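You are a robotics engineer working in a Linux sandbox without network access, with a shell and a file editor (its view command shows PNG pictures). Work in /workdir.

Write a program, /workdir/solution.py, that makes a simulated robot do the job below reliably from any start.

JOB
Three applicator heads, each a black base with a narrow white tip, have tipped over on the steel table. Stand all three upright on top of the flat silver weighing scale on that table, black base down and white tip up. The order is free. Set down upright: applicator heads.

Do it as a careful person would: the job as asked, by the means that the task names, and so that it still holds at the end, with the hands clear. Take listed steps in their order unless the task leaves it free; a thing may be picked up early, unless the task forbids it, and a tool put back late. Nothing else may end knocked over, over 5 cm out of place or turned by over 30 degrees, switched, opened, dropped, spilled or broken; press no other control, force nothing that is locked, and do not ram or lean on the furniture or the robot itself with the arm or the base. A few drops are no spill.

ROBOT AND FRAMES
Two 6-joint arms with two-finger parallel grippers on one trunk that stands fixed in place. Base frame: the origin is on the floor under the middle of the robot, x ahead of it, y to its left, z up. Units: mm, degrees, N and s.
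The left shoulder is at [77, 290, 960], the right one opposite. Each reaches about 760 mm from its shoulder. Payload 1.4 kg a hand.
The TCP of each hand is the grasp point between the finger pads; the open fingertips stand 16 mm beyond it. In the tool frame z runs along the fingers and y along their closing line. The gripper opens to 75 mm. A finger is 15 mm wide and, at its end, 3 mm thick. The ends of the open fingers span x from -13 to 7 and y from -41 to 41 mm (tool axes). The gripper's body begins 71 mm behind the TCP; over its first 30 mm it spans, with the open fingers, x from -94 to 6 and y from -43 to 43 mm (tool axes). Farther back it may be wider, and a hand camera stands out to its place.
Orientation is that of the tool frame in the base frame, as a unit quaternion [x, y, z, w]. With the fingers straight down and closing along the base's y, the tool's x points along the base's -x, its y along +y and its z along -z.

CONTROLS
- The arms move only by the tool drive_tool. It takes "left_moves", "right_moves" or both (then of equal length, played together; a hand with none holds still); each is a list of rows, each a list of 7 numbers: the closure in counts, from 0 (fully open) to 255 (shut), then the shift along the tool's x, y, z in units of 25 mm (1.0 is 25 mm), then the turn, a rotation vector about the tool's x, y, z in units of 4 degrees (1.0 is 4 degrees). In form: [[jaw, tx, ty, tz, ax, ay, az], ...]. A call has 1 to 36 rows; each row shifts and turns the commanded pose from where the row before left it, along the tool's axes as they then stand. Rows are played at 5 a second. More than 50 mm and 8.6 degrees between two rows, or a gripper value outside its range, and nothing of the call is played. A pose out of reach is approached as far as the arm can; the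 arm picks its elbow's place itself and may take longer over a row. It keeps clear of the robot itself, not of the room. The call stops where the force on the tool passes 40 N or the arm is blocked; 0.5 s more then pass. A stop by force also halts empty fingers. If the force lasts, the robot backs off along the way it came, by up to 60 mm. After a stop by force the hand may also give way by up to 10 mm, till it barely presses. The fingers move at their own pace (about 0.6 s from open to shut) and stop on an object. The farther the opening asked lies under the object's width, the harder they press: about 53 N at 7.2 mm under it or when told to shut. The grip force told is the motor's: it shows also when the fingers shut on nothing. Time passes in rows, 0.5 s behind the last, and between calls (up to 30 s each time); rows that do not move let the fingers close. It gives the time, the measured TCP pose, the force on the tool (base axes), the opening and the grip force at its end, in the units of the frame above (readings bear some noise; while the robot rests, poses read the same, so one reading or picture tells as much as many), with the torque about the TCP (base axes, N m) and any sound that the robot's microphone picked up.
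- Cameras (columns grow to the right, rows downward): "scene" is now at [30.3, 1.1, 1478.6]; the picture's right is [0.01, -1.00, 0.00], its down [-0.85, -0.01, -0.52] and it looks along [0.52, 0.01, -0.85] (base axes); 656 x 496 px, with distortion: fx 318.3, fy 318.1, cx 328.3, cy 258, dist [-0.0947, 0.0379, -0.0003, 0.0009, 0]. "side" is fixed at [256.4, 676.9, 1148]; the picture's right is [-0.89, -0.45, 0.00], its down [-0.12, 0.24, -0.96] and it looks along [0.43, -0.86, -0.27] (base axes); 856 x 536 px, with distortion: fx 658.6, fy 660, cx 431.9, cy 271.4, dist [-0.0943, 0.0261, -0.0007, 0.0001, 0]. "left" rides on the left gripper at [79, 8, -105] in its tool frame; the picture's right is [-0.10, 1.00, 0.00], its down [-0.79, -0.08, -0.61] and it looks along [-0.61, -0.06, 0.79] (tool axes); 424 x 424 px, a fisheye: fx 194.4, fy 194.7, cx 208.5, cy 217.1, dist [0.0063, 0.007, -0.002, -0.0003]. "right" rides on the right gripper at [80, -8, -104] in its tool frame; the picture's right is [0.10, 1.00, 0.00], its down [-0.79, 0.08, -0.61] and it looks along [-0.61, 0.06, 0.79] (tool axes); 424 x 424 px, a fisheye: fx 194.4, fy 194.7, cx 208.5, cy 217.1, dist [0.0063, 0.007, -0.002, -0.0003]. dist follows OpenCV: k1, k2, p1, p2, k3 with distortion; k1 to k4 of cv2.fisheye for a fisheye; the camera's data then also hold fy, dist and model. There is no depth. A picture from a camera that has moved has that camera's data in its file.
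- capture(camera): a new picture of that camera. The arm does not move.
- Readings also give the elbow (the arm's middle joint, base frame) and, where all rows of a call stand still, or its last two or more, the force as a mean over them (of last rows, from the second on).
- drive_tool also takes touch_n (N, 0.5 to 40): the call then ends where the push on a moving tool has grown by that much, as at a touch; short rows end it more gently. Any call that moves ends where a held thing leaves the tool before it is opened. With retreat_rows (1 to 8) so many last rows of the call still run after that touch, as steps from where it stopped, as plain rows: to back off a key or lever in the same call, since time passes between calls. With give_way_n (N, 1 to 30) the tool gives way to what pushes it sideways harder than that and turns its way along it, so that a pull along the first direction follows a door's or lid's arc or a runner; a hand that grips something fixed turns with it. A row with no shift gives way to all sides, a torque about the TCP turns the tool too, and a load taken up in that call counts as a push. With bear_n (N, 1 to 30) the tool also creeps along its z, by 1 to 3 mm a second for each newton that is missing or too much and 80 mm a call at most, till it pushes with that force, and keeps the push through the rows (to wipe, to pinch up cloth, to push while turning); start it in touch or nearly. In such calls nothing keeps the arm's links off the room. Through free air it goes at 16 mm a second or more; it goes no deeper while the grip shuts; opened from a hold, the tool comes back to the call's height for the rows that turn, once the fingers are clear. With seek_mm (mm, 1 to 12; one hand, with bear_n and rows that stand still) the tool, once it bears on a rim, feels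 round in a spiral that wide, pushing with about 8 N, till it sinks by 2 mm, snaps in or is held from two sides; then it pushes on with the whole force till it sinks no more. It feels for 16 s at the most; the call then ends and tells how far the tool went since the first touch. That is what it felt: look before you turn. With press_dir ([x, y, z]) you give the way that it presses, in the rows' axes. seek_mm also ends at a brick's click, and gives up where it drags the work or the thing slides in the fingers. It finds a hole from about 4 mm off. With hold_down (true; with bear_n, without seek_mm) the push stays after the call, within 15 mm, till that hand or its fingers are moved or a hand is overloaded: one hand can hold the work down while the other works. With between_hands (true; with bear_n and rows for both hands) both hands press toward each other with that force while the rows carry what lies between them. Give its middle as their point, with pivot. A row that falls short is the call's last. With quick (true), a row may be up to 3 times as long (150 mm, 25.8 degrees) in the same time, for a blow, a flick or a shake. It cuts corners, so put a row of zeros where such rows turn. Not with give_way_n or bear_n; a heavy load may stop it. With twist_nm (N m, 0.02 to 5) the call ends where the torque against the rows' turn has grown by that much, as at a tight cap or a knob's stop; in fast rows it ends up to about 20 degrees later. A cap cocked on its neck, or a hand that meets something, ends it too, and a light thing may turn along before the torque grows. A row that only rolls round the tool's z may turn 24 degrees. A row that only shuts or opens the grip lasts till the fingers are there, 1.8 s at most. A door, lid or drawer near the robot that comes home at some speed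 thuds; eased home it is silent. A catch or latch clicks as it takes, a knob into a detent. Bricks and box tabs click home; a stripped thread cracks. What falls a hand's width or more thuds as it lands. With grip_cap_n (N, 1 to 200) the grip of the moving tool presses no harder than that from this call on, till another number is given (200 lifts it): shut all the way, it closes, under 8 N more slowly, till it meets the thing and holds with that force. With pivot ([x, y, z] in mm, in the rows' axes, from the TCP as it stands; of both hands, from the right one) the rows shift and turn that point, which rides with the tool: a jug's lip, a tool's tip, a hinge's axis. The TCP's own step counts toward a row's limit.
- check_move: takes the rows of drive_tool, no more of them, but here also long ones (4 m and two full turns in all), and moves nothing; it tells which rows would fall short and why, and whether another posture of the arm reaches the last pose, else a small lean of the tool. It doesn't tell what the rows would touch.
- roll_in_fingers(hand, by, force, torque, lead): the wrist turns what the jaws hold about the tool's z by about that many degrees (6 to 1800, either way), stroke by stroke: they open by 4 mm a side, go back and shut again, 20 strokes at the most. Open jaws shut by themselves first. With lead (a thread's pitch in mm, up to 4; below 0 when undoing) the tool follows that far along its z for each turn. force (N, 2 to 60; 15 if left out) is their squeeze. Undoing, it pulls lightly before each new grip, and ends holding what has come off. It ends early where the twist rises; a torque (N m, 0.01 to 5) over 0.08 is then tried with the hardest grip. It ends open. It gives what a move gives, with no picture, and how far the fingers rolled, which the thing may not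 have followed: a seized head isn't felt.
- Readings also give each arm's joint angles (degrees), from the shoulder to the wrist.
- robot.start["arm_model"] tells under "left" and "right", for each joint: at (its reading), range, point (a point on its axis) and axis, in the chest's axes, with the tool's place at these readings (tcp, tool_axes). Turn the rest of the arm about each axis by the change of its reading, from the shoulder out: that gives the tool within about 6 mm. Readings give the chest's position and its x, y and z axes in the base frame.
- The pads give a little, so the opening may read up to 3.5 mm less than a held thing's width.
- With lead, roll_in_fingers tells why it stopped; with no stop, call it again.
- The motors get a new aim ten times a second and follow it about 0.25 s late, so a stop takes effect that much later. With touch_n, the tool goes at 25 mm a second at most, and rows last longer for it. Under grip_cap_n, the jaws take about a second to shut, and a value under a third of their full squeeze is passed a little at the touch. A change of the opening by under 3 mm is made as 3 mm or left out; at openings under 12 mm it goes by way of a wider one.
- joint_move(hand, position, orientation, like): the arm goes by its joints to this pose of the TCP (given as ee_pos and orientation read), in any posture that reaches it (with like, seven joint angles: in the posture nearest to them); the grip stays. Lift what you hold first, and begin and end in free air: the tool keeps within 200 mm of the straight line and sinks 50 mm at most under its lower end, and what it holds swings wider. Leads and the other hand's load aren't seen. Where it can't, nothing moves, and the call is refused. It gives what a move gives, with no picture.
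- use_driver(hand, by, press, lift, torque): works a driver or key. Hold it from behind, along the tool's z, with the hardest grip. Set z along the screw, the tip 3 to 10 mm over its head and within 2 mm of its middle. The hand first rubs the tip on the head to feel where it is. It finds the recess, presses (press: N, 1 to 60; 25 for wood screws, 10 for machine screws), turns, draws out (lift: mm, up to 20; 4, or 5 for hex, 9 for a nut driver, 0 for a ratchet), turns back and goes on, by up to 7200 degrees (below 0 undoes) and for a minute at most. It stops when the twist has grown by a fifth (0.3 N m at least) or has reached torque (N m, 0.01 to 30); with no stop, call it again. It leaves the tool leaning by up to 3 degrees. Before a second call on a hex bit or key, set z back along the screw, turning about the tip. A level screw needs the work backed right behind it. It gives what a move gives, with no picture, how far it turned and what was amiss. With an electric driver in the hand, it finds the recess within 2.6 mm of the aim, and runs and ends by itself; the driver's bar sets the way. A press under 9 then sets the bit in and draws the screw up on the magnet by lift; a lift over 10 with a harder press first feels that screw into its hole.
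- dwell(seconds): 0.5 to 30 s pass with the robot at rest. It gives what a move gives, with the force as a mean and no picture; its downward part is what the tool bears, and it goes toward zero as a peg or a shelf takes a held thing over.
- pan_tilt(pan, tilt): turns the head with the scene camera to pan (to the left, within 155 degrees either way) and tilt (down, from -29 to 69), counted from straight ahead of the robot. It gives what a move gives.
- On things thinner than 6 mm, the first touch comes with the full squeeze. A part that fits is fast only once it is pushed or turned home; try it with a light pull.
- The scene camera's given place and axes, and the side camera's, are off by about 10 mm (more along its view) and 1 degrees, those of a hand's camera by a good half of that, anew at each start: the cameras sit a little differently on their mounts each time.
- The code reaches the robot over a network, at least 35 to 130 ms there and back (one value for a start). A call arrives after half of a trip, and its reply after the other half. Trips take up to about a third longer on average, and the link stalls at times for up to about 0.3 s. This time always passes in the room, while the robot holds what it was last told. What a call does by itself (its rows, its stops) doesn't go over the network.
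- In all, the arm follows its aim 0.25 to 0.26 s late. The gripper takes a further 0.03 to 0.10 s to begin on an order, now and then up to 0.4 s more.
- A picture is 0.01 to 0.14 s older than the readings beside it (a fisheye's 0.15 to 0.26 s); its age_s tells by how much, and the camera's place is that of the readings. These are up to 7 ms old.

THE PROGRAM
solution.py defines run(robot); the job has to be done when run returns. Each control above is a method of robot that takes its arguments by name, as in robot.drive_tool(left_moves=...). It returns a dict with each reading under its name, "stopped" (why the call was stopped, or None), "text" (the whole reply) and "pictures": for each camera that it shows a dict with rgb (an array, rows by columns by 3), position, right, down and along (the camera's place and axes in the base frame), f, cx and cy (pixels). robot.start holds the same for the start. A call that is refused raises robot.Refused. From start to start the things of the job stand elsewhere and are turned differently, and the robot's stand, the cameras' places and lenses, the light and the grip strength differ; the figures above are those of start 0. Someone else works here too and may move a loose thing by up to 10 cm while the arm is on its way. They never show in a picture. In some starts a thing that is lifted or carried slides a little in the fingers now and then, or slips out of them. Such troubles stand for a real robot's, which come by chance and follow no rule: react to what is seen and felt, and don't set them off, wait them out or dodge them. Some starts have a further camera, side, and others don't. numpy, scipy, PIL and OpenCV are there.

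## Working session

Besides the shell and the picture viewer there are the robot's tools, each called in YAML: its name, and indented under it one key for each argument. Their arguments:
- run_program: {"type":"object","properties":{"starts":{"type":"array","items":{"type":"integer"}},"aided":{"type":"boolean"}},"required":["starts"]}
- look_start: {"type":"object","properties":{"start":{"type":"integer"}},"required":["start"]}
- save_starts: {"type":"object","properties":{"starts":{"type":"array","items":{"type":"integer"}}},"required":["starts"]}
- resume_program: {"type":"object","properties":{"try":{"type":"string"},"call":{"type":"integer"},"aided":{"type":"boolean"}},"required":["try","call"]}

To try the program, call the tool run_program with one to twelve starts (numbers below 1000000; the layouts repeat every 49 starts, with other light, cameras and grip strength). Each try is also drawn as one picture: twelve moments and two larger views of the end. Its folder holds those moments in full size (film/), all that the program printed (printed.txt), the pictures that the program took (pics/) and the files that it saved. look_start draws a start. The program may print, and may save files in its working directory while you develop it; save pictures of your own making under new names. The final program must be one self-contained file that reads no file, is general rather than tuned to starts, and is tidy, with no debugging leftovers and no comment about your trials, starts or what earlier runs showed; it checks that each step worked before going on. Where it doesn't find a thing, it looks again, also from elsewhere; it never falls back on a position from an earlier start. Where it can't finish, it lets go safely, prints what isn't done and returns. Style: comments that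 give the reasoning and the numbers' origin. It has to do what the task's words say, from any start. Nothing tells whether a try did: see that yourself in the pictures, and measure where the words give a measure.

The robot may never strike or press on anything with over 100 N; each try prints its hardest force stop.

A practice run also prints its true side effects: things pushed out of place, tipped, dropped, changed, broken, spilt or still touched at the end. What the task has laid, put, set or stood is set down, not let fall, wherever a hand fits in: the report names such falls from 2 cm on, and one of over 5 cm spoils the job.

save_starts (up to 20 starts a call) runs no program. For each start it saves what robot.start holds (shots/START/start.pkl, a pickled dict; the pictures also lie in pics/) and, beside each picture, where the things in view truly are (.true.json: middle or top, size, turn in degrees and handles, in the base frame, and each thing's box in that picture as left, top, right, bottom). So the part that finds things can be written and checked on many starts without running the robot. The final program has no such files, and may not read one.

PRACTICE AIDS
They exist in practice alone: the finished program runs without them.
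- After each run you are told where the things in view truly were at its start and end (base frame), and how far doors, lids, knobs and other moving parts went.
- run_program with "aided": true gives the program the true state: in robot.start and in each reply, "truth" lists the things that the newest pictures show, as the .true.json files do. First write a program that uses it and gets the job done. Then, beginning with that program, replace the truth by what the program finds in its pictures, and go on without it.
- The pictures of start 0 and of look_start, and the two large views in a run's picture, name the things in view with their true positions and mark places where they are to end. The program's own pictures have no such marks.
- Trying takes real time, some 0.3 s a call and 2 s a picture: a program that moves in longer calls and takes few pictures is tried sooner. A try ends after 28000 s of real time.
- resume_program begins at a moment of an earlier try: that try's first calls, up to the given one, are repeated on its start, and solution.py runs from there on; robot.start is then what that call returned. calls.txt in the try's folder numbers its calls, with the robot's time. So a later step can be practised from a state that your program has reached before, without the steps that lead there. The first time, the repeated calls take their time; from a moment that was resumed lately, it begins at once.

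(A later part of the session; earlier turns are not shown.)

View /tmp/m.png

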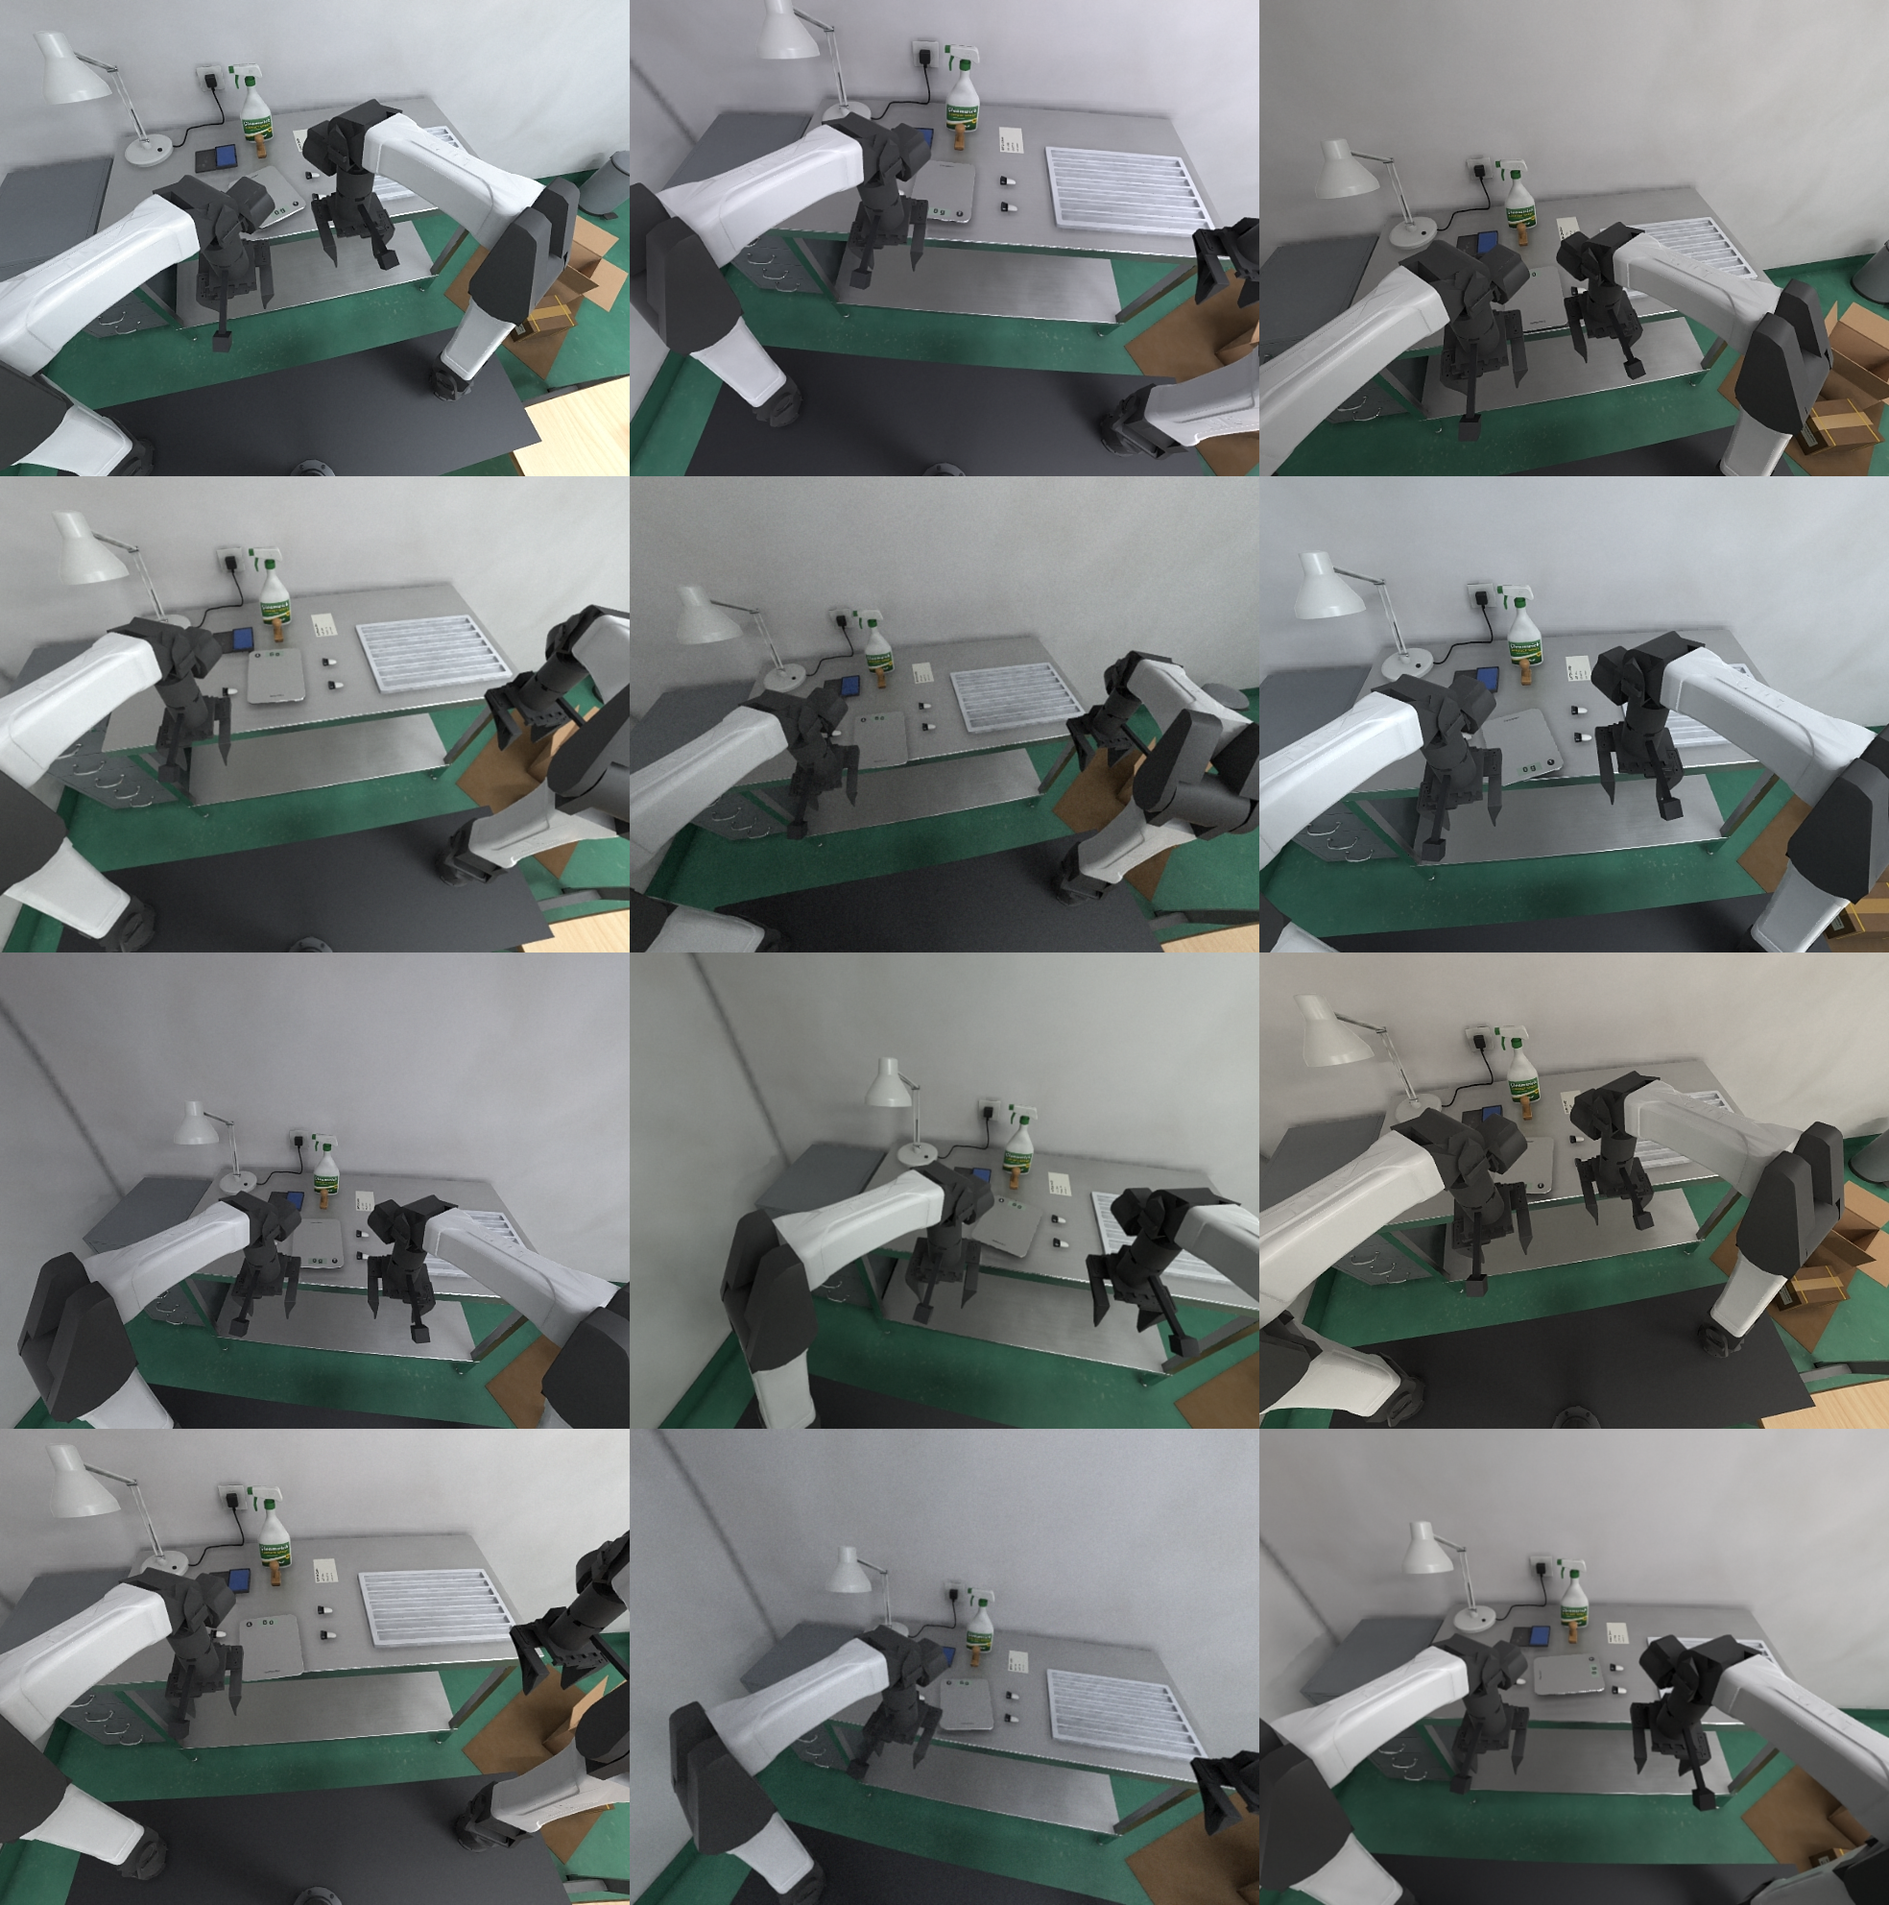

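View /tmp/m2.png

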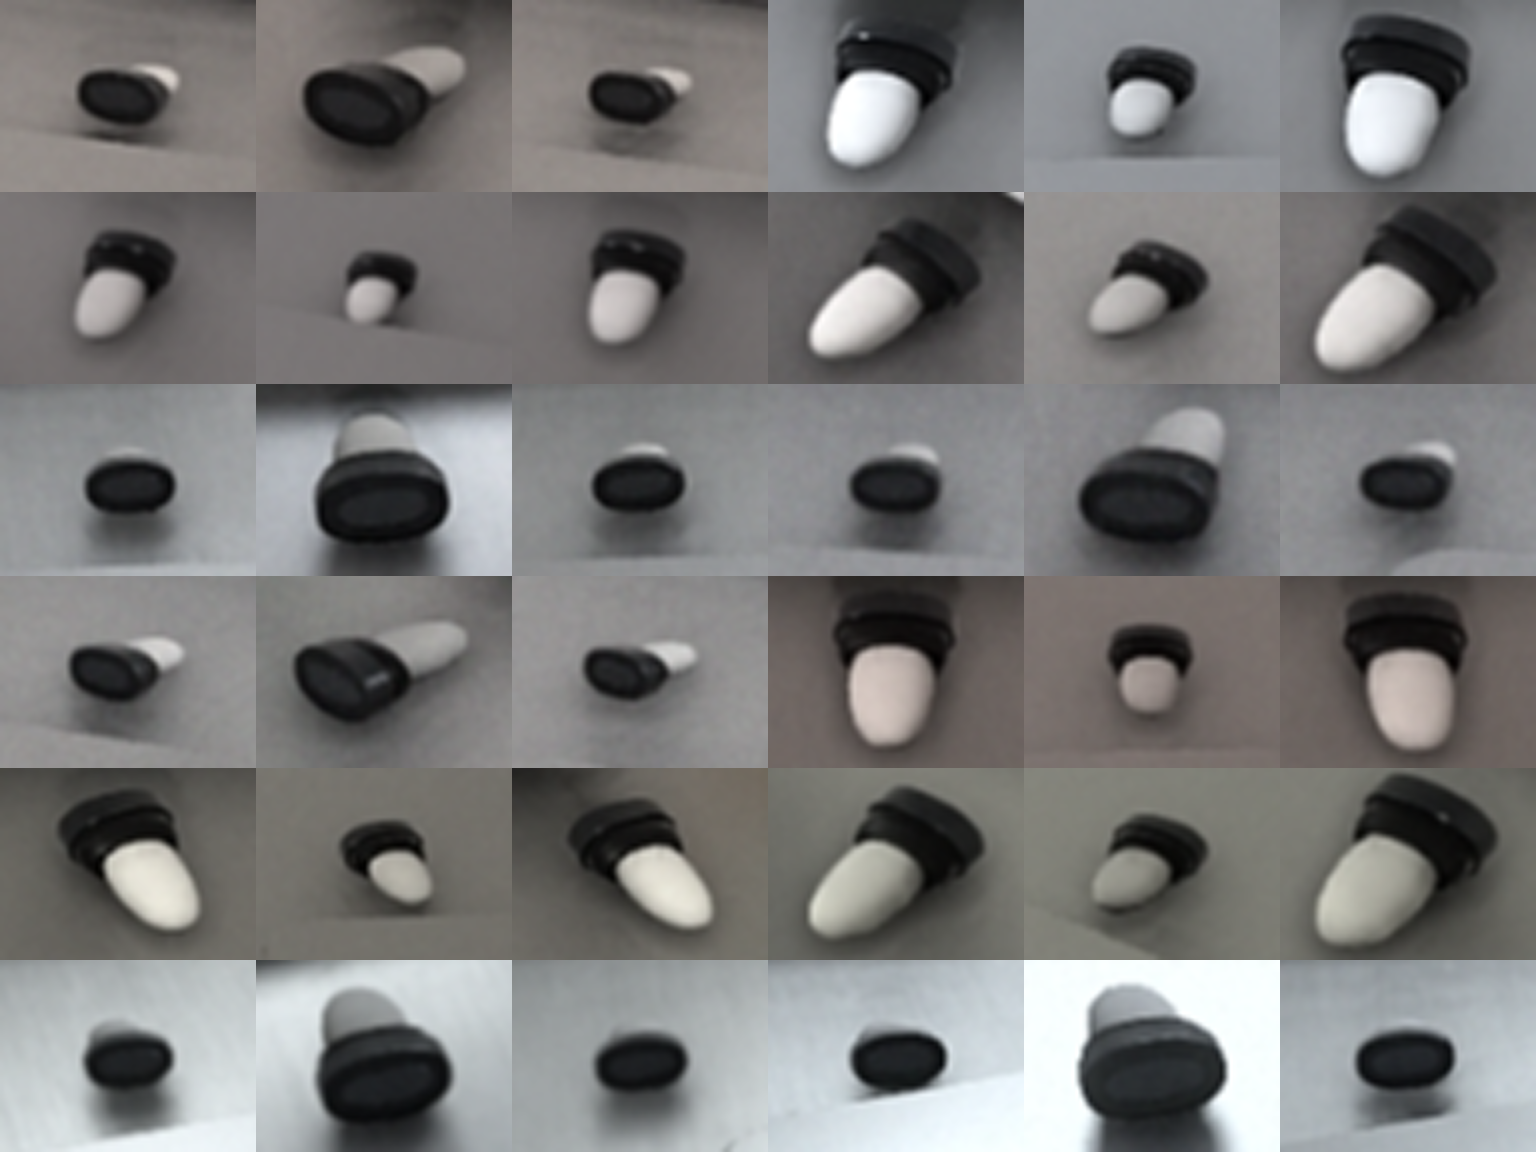

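save_starts:
  starts: [40,41,42,43,44,45,46,47,48,49]

```text
shots/40: start.pkl, pics/000_scene.true.json, pics/000_right.true.json, pics/000_left.true.json, pics/000_side.true.json
shots/41: start.pkl, pics/000_scene.true.json, pics/000_right.true.json, pics/000_left.true.json, pics/000_side.true.json
shots/42: start.pkl, pics/000_scene.true.json, pics/000_right.true.json, pics/000_left.true.json, pics/000_side.true.json
shots/43: start.pkl, pics/000_scene.true.json, pics/000_right.true.json, pics/000_left.true.json, pics/000_side.true.json
shots/44: start.pkl, pics/000_scene.true.json, pics/000_right.true.json, pics/000_left.true.json, pics/000_side.true.json
shots/45: start.pkl, pics/000_scene.true.json, pics/000_right.true.json, pics/000_left.true.json, pics/000_side.true.json
shots/46: start.pkl, pics/000_scene.true.json, pics/000_right.true.json, pics/000_left.true.json, pics/000_side.true.json
shots/47: start.pkl, pics/000_scene.true.json, pics/000_right.true.json, pics/000_left.true.json, pics/000_side.true.json
shots/48: start.pkl, pics/000_scene.true.json, pics/000_right.true.json, pics/000_left.true.json, pics/000_side.true.json
shots/49: start.pkl, pics/000_scene.true.json, pics/000_right.true.json, pics/000_left.true.json, pics/000_side.true.json
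```

```bash
cd /workdir; cat > /tmp/a.py <<'E'
import pickle, json, glob, numpy as np
for i in range(50):
    s=pickle.load(open(f'shots/{i}/start.pkl','rb'))
    th={}
    for f in glob.glob(f'shots/{i}/pics/*.true.json'):
        for t in json.load(open(f))['things']:
            th[(t['name'],tuple(t['centre']))]=t
    H=[(int(k[1][0]),int(k[1][1]))+(() if t['yaw']==0 and t['tilt']==99 else (t['yaw'],t['tilt'])) for k,t in sorted(th.items()) if k[0]=='applicator head']
    S=[(int(k[1][0]),int(k[1][1]),int(k[1][2]),int(t['yaw'])) for k,t in th.items() if k[0]=='parts scale']
    p=s['pictures']['scene']
    print(i,len(s['pictures']),H,S,np.round(s['right_ee_pos']).astype(int).tolist(),np.round(s['left_ee_pos']).astype(int).tolist(),int(p['f']),p['rgb'].shape[1],int(s['pictures']['left']['f']),s['pictures']['left']['rgb'].shape[0], set(k[0] for k in th)-{'applicator head','parts scale','parts scale tare button'} or '')
E
python3 /tmp/a.py
```

```text
0 4 [(600, -132), (630, 188), (700, -132)] [(613, 34, 809, 98)] [300, -142, 982] [301, 141, 982] 318 656 194 424 
1 4 [(650, -182), (680, 138), (750, -182)] [(689, -19, 809, -69)] [294, -155, 1020] [263, 71, 982] 310 656 194 424 
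2 4 [(600, -132), (630, 188), (700, -132)] [(646, 55, 809, -93)] [262, -461, 1006] [305, 129, 982] 330 656 194 424 
3 4 [(600, -132), (630, 188), (700, -132)] [(594, 3, 809, 91)] [308, -127, 981] [260, 86, 1028] 316 656 194 424 
4 4 [(600, -182), (630, 138), (700, -182)] [(669, -4, 809, 87)] [249, -479, 980] [307, 134, 983] 297 656 194 424 
5 4 [(600, -82), (630, 238), (700, -82)] [(574, 85, 809, 89)] [273, -447, 979] [292, 163, 981] 269 656 194 424 
6 4 [(600, -82), (630, 238), (700, -82)] [(587, 84, 809, -74)] [304, -133, 1009] [296, 150, 982] 350 656 194 424 
7 4 [(600, -82), (630, 238), (700, -82)] [(644, 77, 809, -84)] [312, -116, 982] [296, 150, 982] 273 656 194 424 
8 4 [(650, -182), (680, 138), (750, -182)] [(695, -20, 809, 74)] [331, -214, 982] [317, 108, 981] 301 656 194 424 
9 4 [(600, -132), (630, 188), (700, -132)] [(619, 44, 809, -99)] [303, -136, 982] [257, 90, 1007] 296 656 194 424 
10 4 [(600, -82), (630, 238), (700, -82)] [(568, 86, 809, 94)] [274, -447, 1022] [290, 166, 982] 318 656 194 424 
11 4 [(600, -82), (630, 238), (700, -82)] [(634, 75, 809, 101)] [272, -448, 1006] [290, 168, 1019] 276 656 194 424 
12 4 [(650, -132), (680, 188), (750, -132)] [(713, 31, 809, 8)] [289, -164, 1011] [297, 154, 981] 308 656 194 424 
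13 4 [(600, -82), (630, 238), (700, -82)] [(624, 105, 809, -92)] [274, -446, 1016] [292, 163, 982] 325 656 194 424 
14 4 [(650, -82), (680, 238), (750, -82)] [(661, 99, 809, 98)] [273, -447, 1010] [282, 178, 1031] 344 656 194 424 
15 4 [(600, -182), (630, 138), (700, -182)] [(649, -21, 809, 6)] [306, -142, 985] [305, 133, 982] 277 656 194 424 
16 4 [(600, -132), (630, 188), (700, -132)] [(610, 31, 809, -75)] [304, -137, 982] [252, 102, 1029] 330 656 194 424 
17 4 [(600, -132), (630, 188), (700, -132)] [(595, 20, 809, -177)] [260, -466, 1010] [314, 106, 982] 311 656 194 424 
18 4 [(600, -182), (630, 138), (700, -182)] [(666, -29, 809, 180)] [247, -480, 984] [253, 98, 1008] 347 656 194 424 
19 4 [(600, -182), (630, 138), (700, -182)] [(594, -3, 809, -84)] [248, -479, 1008] [319, 102, 982] 351 656 194 424 
20 4 [(600, -182), (630, 138), (700, -182)] [(630, -17, 809, -110)] [292, -161, 981] [255, 96, 1015] 289 656 194 424 
21 4 [(600, -132), (630, 188), (700, -132)] [(648, 36, 809, -108)] [294, -157, 1012] [252, 106, 1019] 333 656 194 424 
22 4 [(650, -182), (680, 138), (750, -182)] [(633, -23, 809, 77)] [248, -479, 981] [313, 114, 983] 278 656 194 424 
23 4 [(600, -182), (630, 138), (700, -182)] [(644, -12, 809, 96)] [248, -479, 984] [262, 76, 982] 337 656 194 424 
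24 4 [(600, -132), (630, 188), (700, -132)] [(639, 28, 809, -8)] [258, -463, 978] [310, 123, 982] 350 656 194 424 
25 4 [(600, -182), (630, 138), (700, -182)] [(663, -22, 809, -85)] [333, -210, 981] [252, 101, 1020] 285 656 194 424 
26 4 [(600, -132), (630, 188), (700, -132)] [(580, 30, 809, -78)] [303, -132, 1007] [253, 103, 1032] 372 656 194 424 
27 4 [(600, -182), (630, 138), (700, -182)] [(649, -36, 809, -98)] [327, -222, 982] [264, 68, 982] 301 656 194 424 
28 4 [(600, -82), (630, 238), (700, -82)] [(621, 87, 809, 84)] [249, -107, 1025] [302, 139, 1010] 307 656 194 424 
29 4 [(600, -132), (630, 188), (700, -132)] [(591, 42, 809, 101)] [262, -465, 1002] [295, 158, 982] 274 656 194 424 
30 4 [(600, -82), (630, 238), (700, -82)] [(582, 115, 809, 91)] [248, -110, 1024] [246, 114, 1029] 342 656 194 424 
31 4 [(600, -132), (630, 188), (700, -132)] [(598, 36, 809, 87)] [260, -464, 982] [305, 132, 982] 268 656 194 424 
32 4 [(600, -82), (630, 238), (700, -82)] [(628, 66, 809, -87)] [309, -125, 980] [296, 150, 982] 364 656 194 424 
33 4 [(600, -82), (630, 238), (700, -82)] [(641, 90, 809, -1)] [316, -104, 982] [332, 216, 982] 290 656 194 424 
34 4 [(600, -132), (630, 188), (700, -132)] [(657, 40, 809, -101)] [261, -462, 1006] [309, 123, 982] 341 656 194 424 
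35 4 [(600, -132), (630, 188), (700, -132)] [(623, 23, 809, -4)] [310, -121, 982] [306, 128, 982] 314 656 194 424 
36 4 [(600, -132), (630, 188), (700, -132)] [(587, 22, 809, 106)] [295, -156, 981] [257, 90, 1004] 280 656 194 424 
37 4 [(600, -132), (630, 188), (700, -132)] [(575, 4, 809, 95)] [292, -162, 981] [264, 77, 1019] 346 656 194 424 
38 4 [(600, -132), (630, 188), (700, -132)] [(670, 15, 809, 83)] [307, -124, 981] [251, 108, 1020] 310 656 194 424 
39 4 [(600, -132), (630, 188), (700, -132)] [(577, 45, 809, 82)] [293, -160, 981] [305, 132, 982] 346 656 194 424 
40 4 [(600, -182), (630, 138), (700, -182)] [(586, -49, 809, -90)] [336, -206, 982] [263, 69, 982] 343 656 194 424 
41 4 [(600, -132), (630, 188), (700, -132)] [(590, 34, 809, 100)] [261, -464, 979] [307, 127, 982] 371 656 194 424 
42 4 [(650, -82), (680, 238), (750, -82)] [(632, 75, 809, -6)] [316, -108, 982] [303, 140, 982] 307 656 194 424 
43 4 [(600, -82), (630, 238), (700, -82)] [(637, 88, 809, 73)] [302, -138, 982] [335, 205, 982] 293 656 194 424 
44 4 [(600, -132), (630, 188), (700, -132)] [(597, 26, 809, -70)] [308, -132, 982] [298, 151, 982] 299 656 194 424 
45 4 [(600, -82), (630, 238), (700, -82)] [(588, 49, 809, -93)] [271, -450, 979] [283, 176, 1012] 342 656 194 424 
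46 4 [(600, -82), (630, 238), (700, -82)] [(604, 69, 809, 84)] [310, -122, 982] [300, 144, 982] 297 656 194 424 
47 4 [(650, -182), (680, 138), (750, -182)] [(632, -28, 809, -104)] [295, -158, 1011] [261, 76, 982] 285 656 194 424 
48 4 [(600, -132), (630, 188), (700, -132)] [(657, 32, 809, 92)] [300, -142, 981] [300, 144, 1016] 280 656 194 424 
49 4 [(600, -132), (630, 188), (700, -132)] [(613, 34, 809, 98)] [260, -465, 979] [299, 148, 981] 329 656 194 424 
```

```bash
mkdir -p /workdir/dev; cd /workdir/dev; cat > kin.py <<'E'
import numpy as np, cv2, time
from scipy.spatial.transform import Rotation as Rot
EZ=np.array([0,0,1.0])
def rot(v_deg): return Rot.from_rotvec(np.radians(np.asarray(v_deg,float))).as_matrix()
def rotvec(R): return np.degrees(Rot.from_matrix(R).as_rotvec())
def unit(v): v=np.asarray(v,float); return v/np.linalg.norm(v)
def azim(d): return np.array([np.cos(np.radians(d)),np.sin(np.radians(d)),0])
SIDE={'left':1,'right':-1}
L1,L2,L3,L4,OFF=264.0,252.3,74.0,166.1,44.6
LO=np.array([-148,-88,2,-88,2,-118.]); HI=np.array([173,118,175,88,178,118.])
def ik(hand,p,R):
    s=SIDE[hand]; x,y,z=R.T
    W=p-L4*z-OFF*x-np.array([60,300*s,960.])
    psi=np.arctan2(W[1],W[0]); u=np.array([np.cos(psi),np.sin(psi),0]); n=np.array([-u[1],u[0],0])
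    d=np.arcsin(np.clip(z@n,-1,1)); m=unit(z-(z@n)*n)
    A=np.degrees(np.arctan2(m@u,m[2]))%360
    J=W-L3*m; r=J@u-20; h=J[2]; D=np.hypot(r,h)
    c=np.clip((D*D-L1*L1-L2*L2)/(2*L1*L2),-1,1); b=np.arccos(c)
    q2=np.degrees(np.arctan2(r,h)-np.arctan2(L2*np.sin(b),L1+L2*np.cos(b))); q4=np.degrees(b)+13.76
    x0=-np.cross(m,n); roll=np.degrees(np.arctan2(np.cross(x0,x)@z,x0@x))
    return np.array([-s*np.degrees(psi),q2,q4,A-q2-q4,90+s*np.degrees(d),-s*roll]),D
def fk(hand,q,links=False):
    s=SIDE[hand]; u=azim(-s*q[0]); n=np.array([-u[1],u[0],0])
    dr=lambda a: np.sin(np.radians(a))*u+np.cos(np.radians(a))*EZ
    S=np.array([60,300*s,960.])+20*u; E=S+L1*dr(q[1]); J=E+L2*dr(q[1]+q[2]-13.76); m=dr(q[1]+q[2]+q[3]); W=J+L3*m
    d=np.radians(s*(q[4]-90)); z=np.cos(d)*m+np.sin(d)*n; x0=-np.cross(m,n); r=np.radians(-s*q[5]); x=np.cos(r)*x0+np.sin(r)*np.cross(z,x0)
    p=W+L4*z+OFF*x; R=np.c_[x,np.cross(z,x),z]
    return (p,R,np.array([S,E,J,W])) if links else (p,R)
def tool(az,tilt,roll=0):
    """fingers point along azimuth az, tilt from straight down; roll 0: camera below/behind"""
    return rot([0,0,az])@rot([0,-tilt,0])@np.diag([-1.,1,-1])@rot([0,0,roll])
class Cam:
    def __init__(s,pic):
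        s.p=np.array(pic['position'],float); M=np.c_[pic['right'],pic['down'],pic['along']]
        U,_,V=np.linalg.svd(M); s.R=U@V
        s.f=np.array([pic['f'],pic.get('fy',pic['f'])]); s.c=np.array([pic['cx'],pic['cy']]); s.k=np.array(pic['dist'],float); s.fish=pic['model']=='fisheye'
        s.rgb=pic.get('rgb')
    def proj_cam(s,X):
        X=np.asarray(X,float); k=s.k
        if s.fish:
            r=np.hypot(X[...,0],X[...,1])+1e-9; t=np.arctan2(r,X[...,2]); t2=t*t
            g=t*(1+t2*(k[0]+t2*(k[1]+t2*(k[2]+t2*k[3]))))/r
            return X[...,:2]*g[...,None]*s.f+s.c
        z=np.maximum(X[...,2],1e-3); x=X[...,0]/z; y=X[...,1]/z; r2=np.minimum(x*x+y*y,9); g=1+r2*(k[0]+r2*(k[1]+r2*k[4]))
        return np.stack([x*g+2*k[2]*x*y+k[3]*(r2+2*x*x),y*g+k[2]*(r2+2*y*y)+2*k[3]*x*y],-1)*s.f+s.c
    def proj(s,P): return s.proj_cam((np.asarray(P,float)-s.p)@s.R)
    def ray_cam(s,uv):
        m=(np.asarray(uv,float)-s.c)/s.f; k=s.k
        if s.fish:
            d=np.linalg.norm(m,axis=-1)+1e-9; t=d.copy()
            for _ in range(8): t2=t*t; t=d/(1+t2*(k[0]+t2*(k[1]+t2*(k[2]+t2*k[3]))))
            return np.concatenate([m*(np.sin(t)/d)[...,None],np.cos(t)[...,None]],-1)
        x=m.copy()
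        for _ in range(12):
            X=np.concatenate([x,np.ones_like(x[...,:1])],-1); x=x+m-(s.proj_cam(X)-s.c)/s.f
        X=np.concatenate([x,np.ones_like(x[...,:1])],-1)
        return X/np.linalg.norm(X,axis=-1,keepdims=True)
    def ray(s,uv): return s.ray_cam(uv)@s.R.T
    def on_plane(s,uv,z):
        d=s.ray(uv); return s.p+d*((z-s.p[2])/d[...,2])[...,None]
E
cat > /tmp/a.py <<'E'
import sys; sys.path.insert(0,'/workdir/dev')
from kin import *
import pickle, json
np.set_printoptions(precision=1,suppress=True,linewidth=200)
for i in (0,1,2,4):
    s=pickle.load(open(f'/workdir/shots/{i}/start.pkl','rb'))
    for h in SIDE:
        p=np.array(s[h+'_ee_pos']); R=Rot.from_quat(s[h+'_orientation']).as_matrix()
        q,D=ik(h,p,R); print(h,q,s[h+'_joint angles'],fk(h,q)[0]-p, end=' ')
        c=Cam(s['pictures'][h]); print((c.p-p)@R, rotvec(R.T@c.R))
# direction errors of cameras
for cam in ('scene','left','right'):
  print(cam)
  for i in range(0,50,3):
    s=pickle.load(open(f'/workdir/shots/{i}/start.pkl','rb'))
    c=Cam(s['pictures'][cam]); o=[]
    for t in json.load(open(f'/workdir/shots/{i}/pics/000_{cam}.true.json'))['things']:
        if t['name']=='applicator head':
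            b=t['box']; uv=np.array([b[0]+b[2],b[1]+b[3]])/2
            o.append((uv-c.proj(t['centre'])) if cam!='scene' else c.on_plane(uv,807)[:2]-t['centre'][:2])
    print(i,*o)
E
python3 /tmp/a.py
```

```text
left [28.9 11.9 91.1 77.  89.5 28.7] [29.0, 11.8, 0.0, 91.2, 77.1, 89.6, 28.8] [ 0. -0. -0.] [  79.1    6.8 -104.3] [-28.5 -31.2  91.7]
right [28.7 11.5 91.5 76.8 89.4 28.5] [28.8, 11.5, 0.0, 91.6, 76.8, 89.5, 28.6] [0. 0. 0.] [  80.3   -6.2 -104.8] [-30.5 -27.8  81.1]
left [43.  14.6 87.5 78.1 90.3 42.7] [43.0, 14.6, 0.0, 87.6, 78.2, 90.4, 42.9] [ 0.  0. -0.] [  79.8    8.1 -104.4] [-28.4 -31.2  91.8]
right [27.3  9.7 84.9 85.1 89.6 27.2] [27.3, 9.6, 0.0, 85.1, 85.1, 89.5, 27.2] [0. 0. 0.] [  78.1   -8.6 -105.4] [-30.6 -27.6  81.1]
left [30.5 14.6 87.8 78.3 89.8 30.2] [30.5, 14.6, 0.0, 87.8, 78.3, 89.8, 30.3] [0. 0. 0.] [  79.5    8.3 -104.5] [-28.4 -31.4  91.7]
right [-32.9   4.6  93.8  81.2  90.4 -32.9] [-33.0, 4.5, 0.0, 94.0, 81.2, 90.4, -33.0] [ 0. -0. -0.] [  79.    -8.6 -105.5] [-30.6 -27.8  81.1]
left [29.6 12.9 89.3 76.8 89.9 29.5] [29.6, 12.8, 0.0, 89.4, 76.8, 89.8, 29.5] [ 0. -0.  0.] [  78.6    7.8 -104.3] [-28.5 -31.4  91.7]
right [-37.    4.4 100.1  75.1  90.7 -36.9] [-37.1, 4.3, 0.0, 100.2, 75.1, 90.7, -37.0] [ 0. -0.  0.] [  80.6   -7.8 -105.6] [-30.7 -27.7  81. ]
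scene
0 [10.9  0.1] [11.8  2.5] [13.   1.4]Traceback (most recent call last):
  File "/tmp/a.py", line 19, in <module>
    b=t['box']; uv=np.array([b[0]+b[2],b[1]+b[3]])/2
      ~^^^^^^^
KeyError: 'box'
```

```bash
cd /workdir/dev; cat > /tmp/b.py <<'E'
import sys; sys.path.insert(0,'/workdir/dev')
from kin import *
import pickle, json
out=[]
for i in (2,4):
    s=pickle.load(open(f'/workdir/shots/{i}/start.pkl','rb'))
    c=Cam(s['pictures']['scene'])
    xs=np.arange(1150,400,-1.); ys=np.arange(700,-800,-1.)
    P=np.stack([*np.meshgrid(xs,ys,indexing='ij'),np.full((len(xs),len(ys)),800.)],-1)
    uv=c.proj(P).astype(np.float32)
    im=cv2.remap(c.rgb[...,::-1],uv[...,0],uv[...,1],cv2.INTER_CUBIC)
    for x in range(500,1150,100): cv2.line(im,(0,1150-x),(15,1150-x),(0,0,255)); cv2.putText(im,str(x),(18,1155-x),0,0.5,(0,0,255))
    for y in range(-700,700,100): cv2.line(im,(700-y,0),(700-y,15),(0,0,255)); cv2.putText(im,str(y),(685-y,30),0,0.5,(0,0,255))
    out.append(im)
cv2.imwrite('/tmp/m.png',np.vstack(out))
E
python3 /tmp/b.py
```

```text
(no output)
```

View /tmp/m.png

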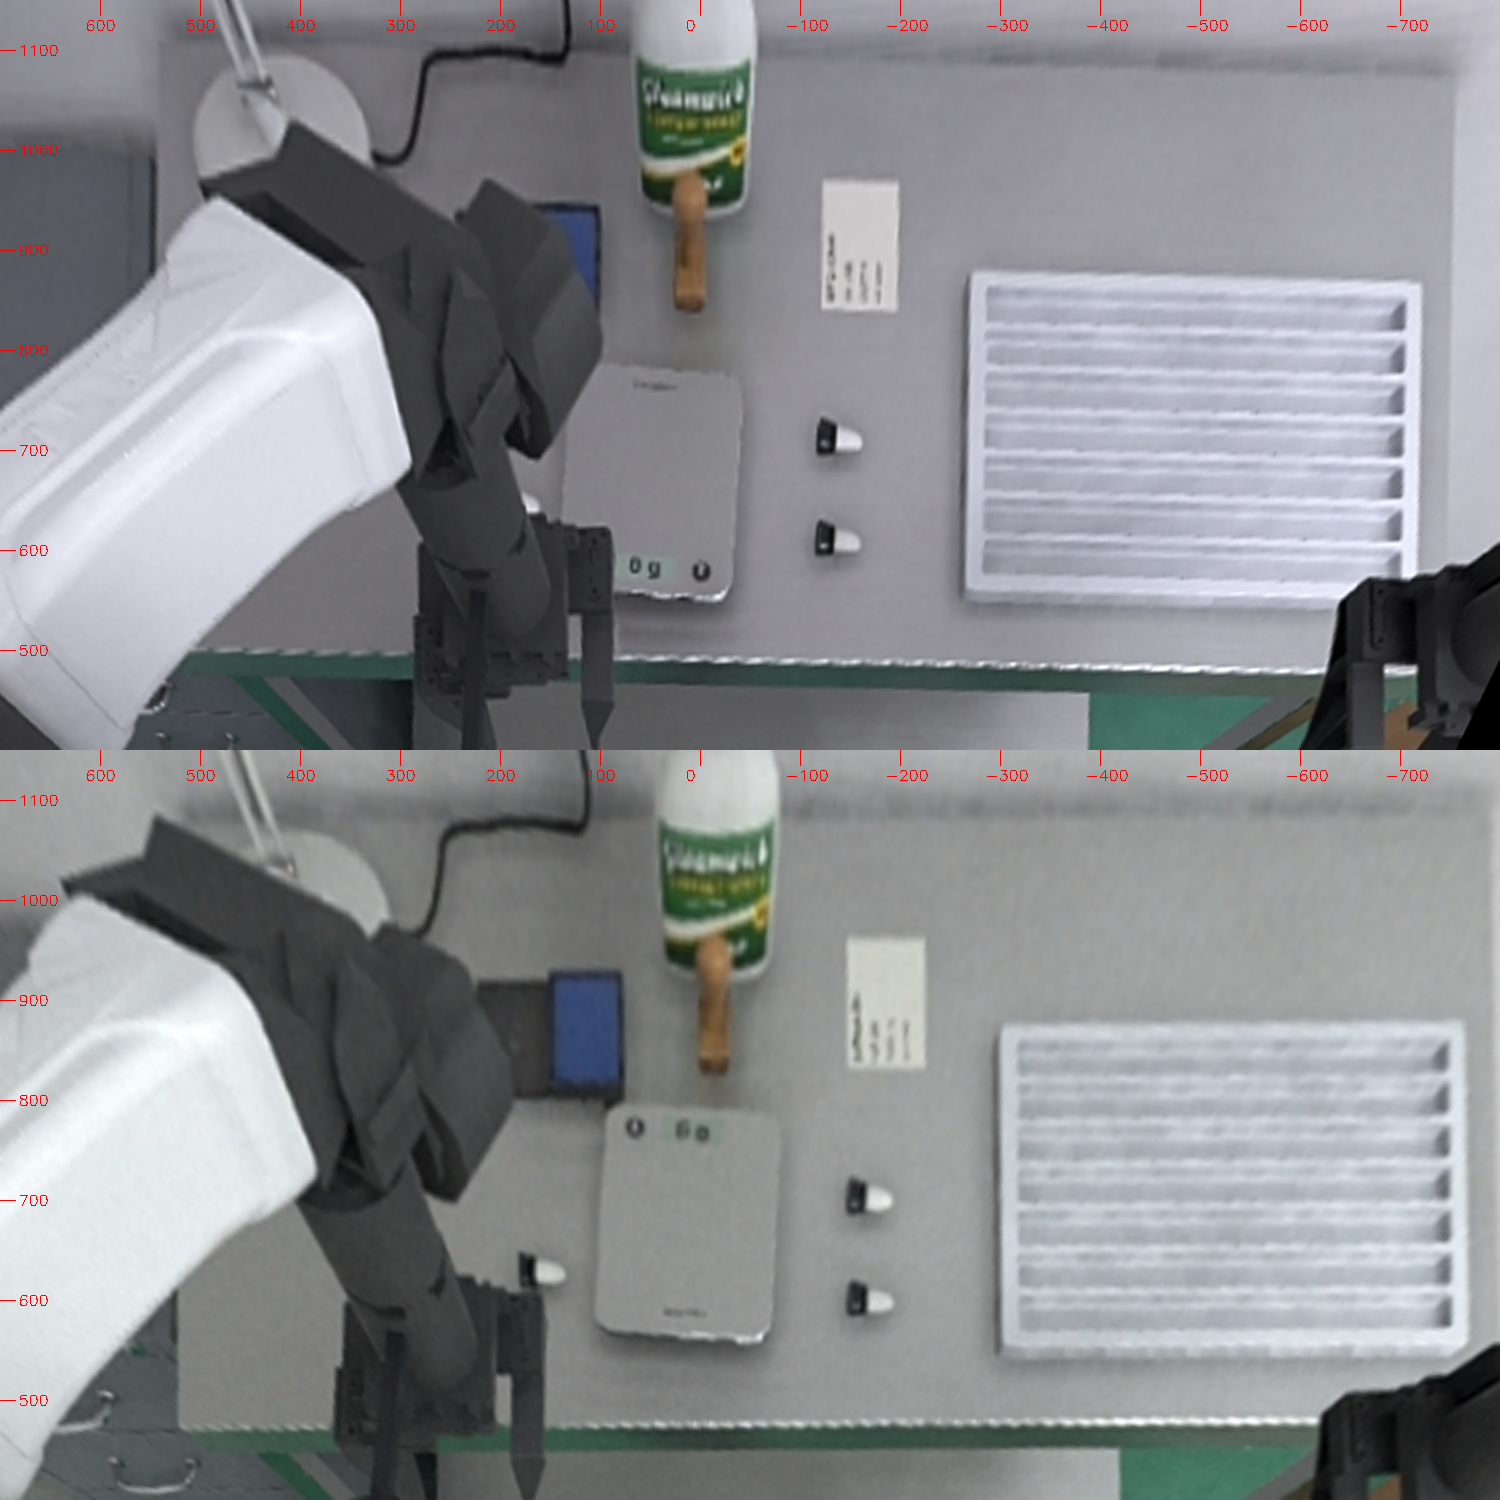

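```bash
cd /workdir/dev; sed -i "s/if t\['name'\]=='applicator head':/if t['name']=='applicator head' and 'box' in t:/" /tmp/a.py; python3 /tmp/a.py | tail -55 | cut -c1-90 | paste - - - | column -t -s$'\t'
cat > /tmp/c.py <<'E'
import sys; sys.path.insert(0,'/workdir/dev')
from kin import *
np.set_printoptions(precision=0,suppress=True,linewidth=200)
print('axis pinch: D by tilt')
for h,c in [('right',(600,-132)),('right',(650,-82)),('right',(700,-82)),('right',(700,-182)),('right',(750,-182)),('right',(750,-82)),('left',(630,188)),('left',(680,138))]:
    o=[]
    for t in (20,30,35,40,45,48,51,54):
        R=tool(0,t); p=np.array([c[0]-3,c[1],801.])-R@[7,0,16]
        o.append(ik(h,p,R)[1])
    print(h,c,np.array(o))
print('stand-up pick, type B')
for h,c in [('right',(540,-150)),('right',(580,-150)),('right',(580,-100)),('left',(540,300)),('left',(580,300))]:
    for az in (90,80,70,60,-90,-70,-60):
        R=tool(az,38,180); p=np.array([c[0],c[1],801.])-R@[-10,0,16]
        print(h,c,az,*ik(h,p,R))
E
python3 /tmp/c.py
```

```text
axis pinch: D by tilt
right (600, -132) [515. 472. 450. 429. 409. 398. 386. 376.]
right (650, -82) [578. 536. 515. 494. 475. 463. 452. 442.]
right (700, -82) [624. 581. 560. 540. 520. 509. 498. 487.]
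right (700, -182) [598. 553. 531. 510. 489. 477. 466. 455.]
right (750, -182) [646. 601. 580. 558. 538. 526. 515. 504.]
right (750, -82) [671. 628. 606. 586. 566. 555. 544. 533.]
left (630, 188) [529. 484. 462. 441. 420. 408. 397. 386.]
left (680, 138) [589. 545. 523. 502. 482. 470. 459. 448.]
stand-up pick, type B
right (540, -150) 90 [ 1. 59. 68. 52. 52. 92.] 460.34273541904605
right (540, -150) 80 [  2.  52.  83.  37.  53. 105.] 426.03899684549674
right (540, -150) 70 [  3.  46.  95.  23.  55. 118.] 393.01568790781613
right (540, -150) 60 [  4.  41. 104.  11.  59. 131.] 363.00072200795626
right (540, -150) -90 [ 31.  87.  14. 101. 122. -53.] 569.0542845568821
right (540, -150) -70 [ 33.  77.  32.  81. 127. -74.] 509.7168641319229
right (540, -150) -60 [ 33.  63.  59.  60. 128. -86.] 476.45298261696774
right (580, -150) 90 [ 1. 72. 42. 65. 52. 91.] 500.3116184527257
right (580, -150) 80 [  1.  61.  65.  46.  53. 104.] 466.0159463609274
right (580, -150) 70 [  2.  53.  80.  30.  55. 118.] 433.0221548432748
right (580, -150) 60 [  4.  48.  91.  17.  59. 130.] 403.017443584694
right (580, -150) -90 [ 29.  87.  14. 100. 123. -55.] 602.2474969436433
right (580, -150) -70 [ 31.  86.  14.  88. 127. -76.] 541.4769677289171
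right (580, -150) -60 [ 31.  76.  35.  71. 128. -89.] 507.7998583137094
right (580, -100) 90 [ 7. 71. 44. 60. 52. 98.] 498.2220928176429
right (580, -100) 80 [  7.  60.  66.  41.  54. 111.] 464.4258981313015
right (580, -100) 70 [  8.  53.  80.  26.  57. 124.] 432.86207209105294
right (580, -100) 60 [ 10.  49.  90.  14.  62. 137.] 405.09984771433005
right (580, -100) -90 [ 33.  87.  14. 102. 121. -50.] 630.7830655852947
right (580, -100) -70 [ 35.  86.  14.  91. 126. -71.] 572.5482803931388
right (580, -100) -60 [ 35.  86.  14.  84. 128. -83.] 539.5928178018717
left (540, 300) 90 [ 16.  70.  45.  76. 126. -70.] 496.8480638010083
left (540, 300) 80 [ 17.  60.  66.  59. 128. -81.] 464.2598785518804
left (540, 300) 70 [ 17.  52.  81.  44. 128. -94.] 430.16832346314567
left (540, 300) 60 [  16.   46.   94.   30.  127. -107.] 395.9571357531822
left (540, 300) -90 [-16.  70.  45.  76.  54.  70.] 496.8480638010083
left (540, 300) -70 [-17.  52.  81.  44.  52.  94.] 430.16832346314567
left (540, 300) -60 [-16.  46.  94.  30.  53. 107.] 395.9571357531821
left (580, 300) 90 [ 15.  86.  14.  92. 126. -71.] 534.2217219900099
left (580, 300) 80 [ 15.  72.  41.  71. 128. -83.] 501.3136561756185
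left (580, 300) 70 [ 15.  61.  64.  51. 128. -96.] 467.09508926953106
left (580, 300) 60 [  15.   53.   80.   36.  126. -109.] 433.02234861584424
left (580, 300) -90 [-15.  86.  14.  92.  54.  71.] 534.2217219900099
left (580, 300) -70 [-15.  61.  64.  51.  52.  96.] 467.0950892695311
left (580, 300) -60 [-15.  53.  80.  36.  54. 109.] 433.0223486158441bash: column: command not found
```

```bash
cd /workdir/dev; python3 /tmp/a.py | tail -55 | cut -c1-60 | pr -3 -t -w 180
cat > mot.py <<'E'
np.set_printoptions(precision=1,suppress=True,linewidth=200)
def jaw_for(w): return float(np.clip(255*(1-w/75.0),0,255))
class Arm:
    def __init__(s,robot,hand):
        s.robot,s.hand=robot,hand; s.read(robot.start); s.cp,s.cR=s.p.copy(),s.R.copy(); s.jaw=0.0
    def read(s,r):
        h=s.hand; s.r=r; s.p=np.array(r[h+'_ee_pos'],float); s.R=Rot.from_quat(r[h+'_orientation']).as_matrix()
        s.F=np.array(r[h+'_contact_force']); s.w=r[h+'_grip_width']
    def play(s,poses,jaw=None,tag='',**kw):
        if jaw is not None: s.jaw=jaw
        for i in range(0,len(poses),36):
            rows=[]
            for p,R in poses[i:i+36]:
                rows.append([s.jaw,*map(float,s.cR.T@(p-s.cp)/25),*map(float,rotvec(s.cR.T@R)/4)]); s.cp,s.cR=p,R
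            t0=time.time(); r=s.robot.drive_tool(**{s.hand+'_moves':rows},**kw); s.read(r)
            print(f"{tag:10s} t={r['t']:.1f} cmd",s.cp,'err',s.p-s.cp,rotvec(s.R@s.cR.T),'F',s.F,'w',s.w,r[s.hand+'_finger_force'],r['stopped'] or '',list(r.get('pictures',{})))
        return r
    def line(s,p,R=None,step=25,turn=6,**kw):
        R=s.cR if R is None else R; p=np.asarray(p,float); v=rotvec(R@s.cR.T)
        n=int(max(1,np.ceil(np.linalg.norm(p-s.cp)/step),np.ceil(np.linalg.norm(v)/turn)))
        return s.play([(s.cp+(p-s.cp)*k/n,rot(v*k/n)@s.cR) for k in range(1,n+1)],**kw)
    def swing(s,p,R,step=30,turn=7,**kw):
        q0=ik(s.hand,s.cp,s.cR)[0]; q1,D=ik(s.hand,np.asarray(p,float),R); print('swing',q1,round(D))
        for n in range(1,200):
            ps=[fk(s.hand,q0+(q1-q0)*k/n) for k in range(n+1)]
            if all(np.linalg.norm(a[0]-b[0])<step and np.linalg.norm(rotvec(a[1].T@b[1]))<turn for a,b in zip(ps,ps[1:])): break
        return s.play(ps[1:],**kw)
    def hold(s,n=3,**kw): return s.play([(s.cp,s.cR)]*n,**kw)
def heads(r): return [(t['centre'],t['yaw'],t['tilt']) for t in r.get('truth',[]) if t['name']=='applicator head']
E
cat > e1.py <<'E'
def run(robot):
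    L,Rr=Arm(robot,'left'),Arm(robot,'right')
    r=L.swing([260,465,1000],tool(0,0),tag='park'); print(r['text']); print(r.keys())
    Rr.swing([260,-465,1000],tool(0,0),tag='park')
    robot.pan_tilt(pan=0,tilt=50)
    r=robot.capture(camera='scene'); print(r['text']); print(r.keys()); print(r.get('truth'))
    robot.capture(camera='right')
    Rr.hold(5,jaw=255,tag='shut'); robot.capture(camera='right')
    Rr.hold(5,jaw=jaw_for(40),tag='40'); robot.capture(camera='right')
    Rr.hold(5,jaw=0,tag='open')
    R=tool(0,30); tip=np.array([7,0,16.])
    Rr.swing(np.array([597,-132,880])-R@tip,R,tag='over')
    Rr.hold(3,tag='hold'); Rr.hold(3,tag='hold')
    robot.capture(camera='right'); robot.capture(camera='side'); robot.capture(camera='scene')
    for z in (850,835,825,820,815,810,805,800,795,790):
        Rr.line(np.array([597,-132,z])-R@tip,step=8,tag=f'z{z}')
        print('   tip',Rr.p+Rr.R@tip)
        if z in (835,810): robot.capture(camera='right')
    robot.capture(camera='right'); robot.capture(camera='side')
    Rr.line(np.array([597,-132,802])-R@tip,step=8,tag='up')
    Rr.hold(7,jaw=255,grip_cap_n=15,tag='shut')
    r=robot.capture(camera='right'); print(heads(r))
    Rr.line(Rr.cp+[0,0,50],step=10,tag='lift')
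    r=robot.capture(camera='right'); print(heads(r)); robot.capture(camera='side')
    Rr.line(Rr.cp+[-40,-20,0],step=10,tag='over')
    Rr.line(Rr.cp+[0,0,-50],step=10,tag='down')
    Rr.hold(4,jaw=0,tag='open')
    Rr.line(Rr.cp+[0,0,60],step=10,tag='lift')
    r=robot.capture(camera='right'); print(heads(r))
E
cat kin.py mot.py e1.py > ../solution.py
```

```text
right [-37.    4.4 100.1  75.1	90.7 -36.9] [-37.1, 4.3, 0. left							right
scene							    0 [ 5.1 -4.4]						0 [ 2.7 -3.5]
0 [10.9	 0.1] [11.8  2.5] [13.	 1.4]			    3 [-5.4 -6.6]						3 [-5.1 -3.1] [-4.6 -4. ]
3 [-17.8  16.3]						    6 [-4.7 -8.8]						6 [5.7 0.1] [6.7 0.5]
6 [19.	-6.9] [ 21.2 -17.6] [22.4 -9.3]			    9 [-4.1 -5.4]						9 [8.1 4.6] [8.9 5.5]
9 [ 4.2 -5.4] [	 5.4 -12.1]				    12 [-3.9  1.5]						12 [ -2.3 -14.7] [ -1.9 -16.1]
12 [-19.   14.3] [-28.3	  4.9] [-24.5  16.6]		    15 [-5.5 -2.1]						15 [-0.2  4.7] [-0.1  3.3]
15 [29. -2.] [18.9 -2.7] [24.9 -0.8]			    18 [-1.   4.4]						18 [-6.1  7.7]
18 [ 2.8 -5.2] [-3.5 -9.6] [ 5.1 -5.8]			    21 [-10.1	7.8]						21 [1.6 2.3] [2.1 2.6]
21 [10.9 -8.2] [ 12.6 -12.4]				    24 [-0.2  4.4]						24 [-13.3   8.9]
24 [ 27.  -20.7] [ 28.	-19.5]				    27 [4.3 0.3]						27 [-2.6  6.3] [-0.5  8.8] [-3.4  5.1]
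27 [5.2 2.3] [5.9 1.6]					    30 [-1.  -0.1]						30 [ 5.3 -2.7] [ 6.1 -2.5]
30 [-23.8   2. ]					    33 [  9.3 -11.4]						33 [4.6 2.1] [3.9 1.7]
33 [ 9.7 11. ] [17.1 -7.3] [12.7 -6.7]			    36								36 [ 4.7 -1.9] [ 4.2 -3.8]
36 [-10.6   7. ] [-14.9	  6.5]				    39 [ 5.3 -1.6]						39 [2.1 0. ] [ 0.8 -1.2]
39 [14.4 -8. ] [25.2 -5.8] [ 19.  -12.3]		    42 [-4.8  2.3]						42 [0.5 7.4] [1.  6.3]
42 [-4.3 11.9] [-7.7 21.6]				    45 [  5.7 -15.2]						45 [-0.3  9. ]
45 [ 6.2 29.4] [-0.7 30.4] [ 9.	 30.6]			    48 [3.3 1.9]						48 [-2.4 -2.8] [-2.5 -3.7]
48 [-6.1  8.5] [ 0.2 14.5] [-1.5 16.5]
```

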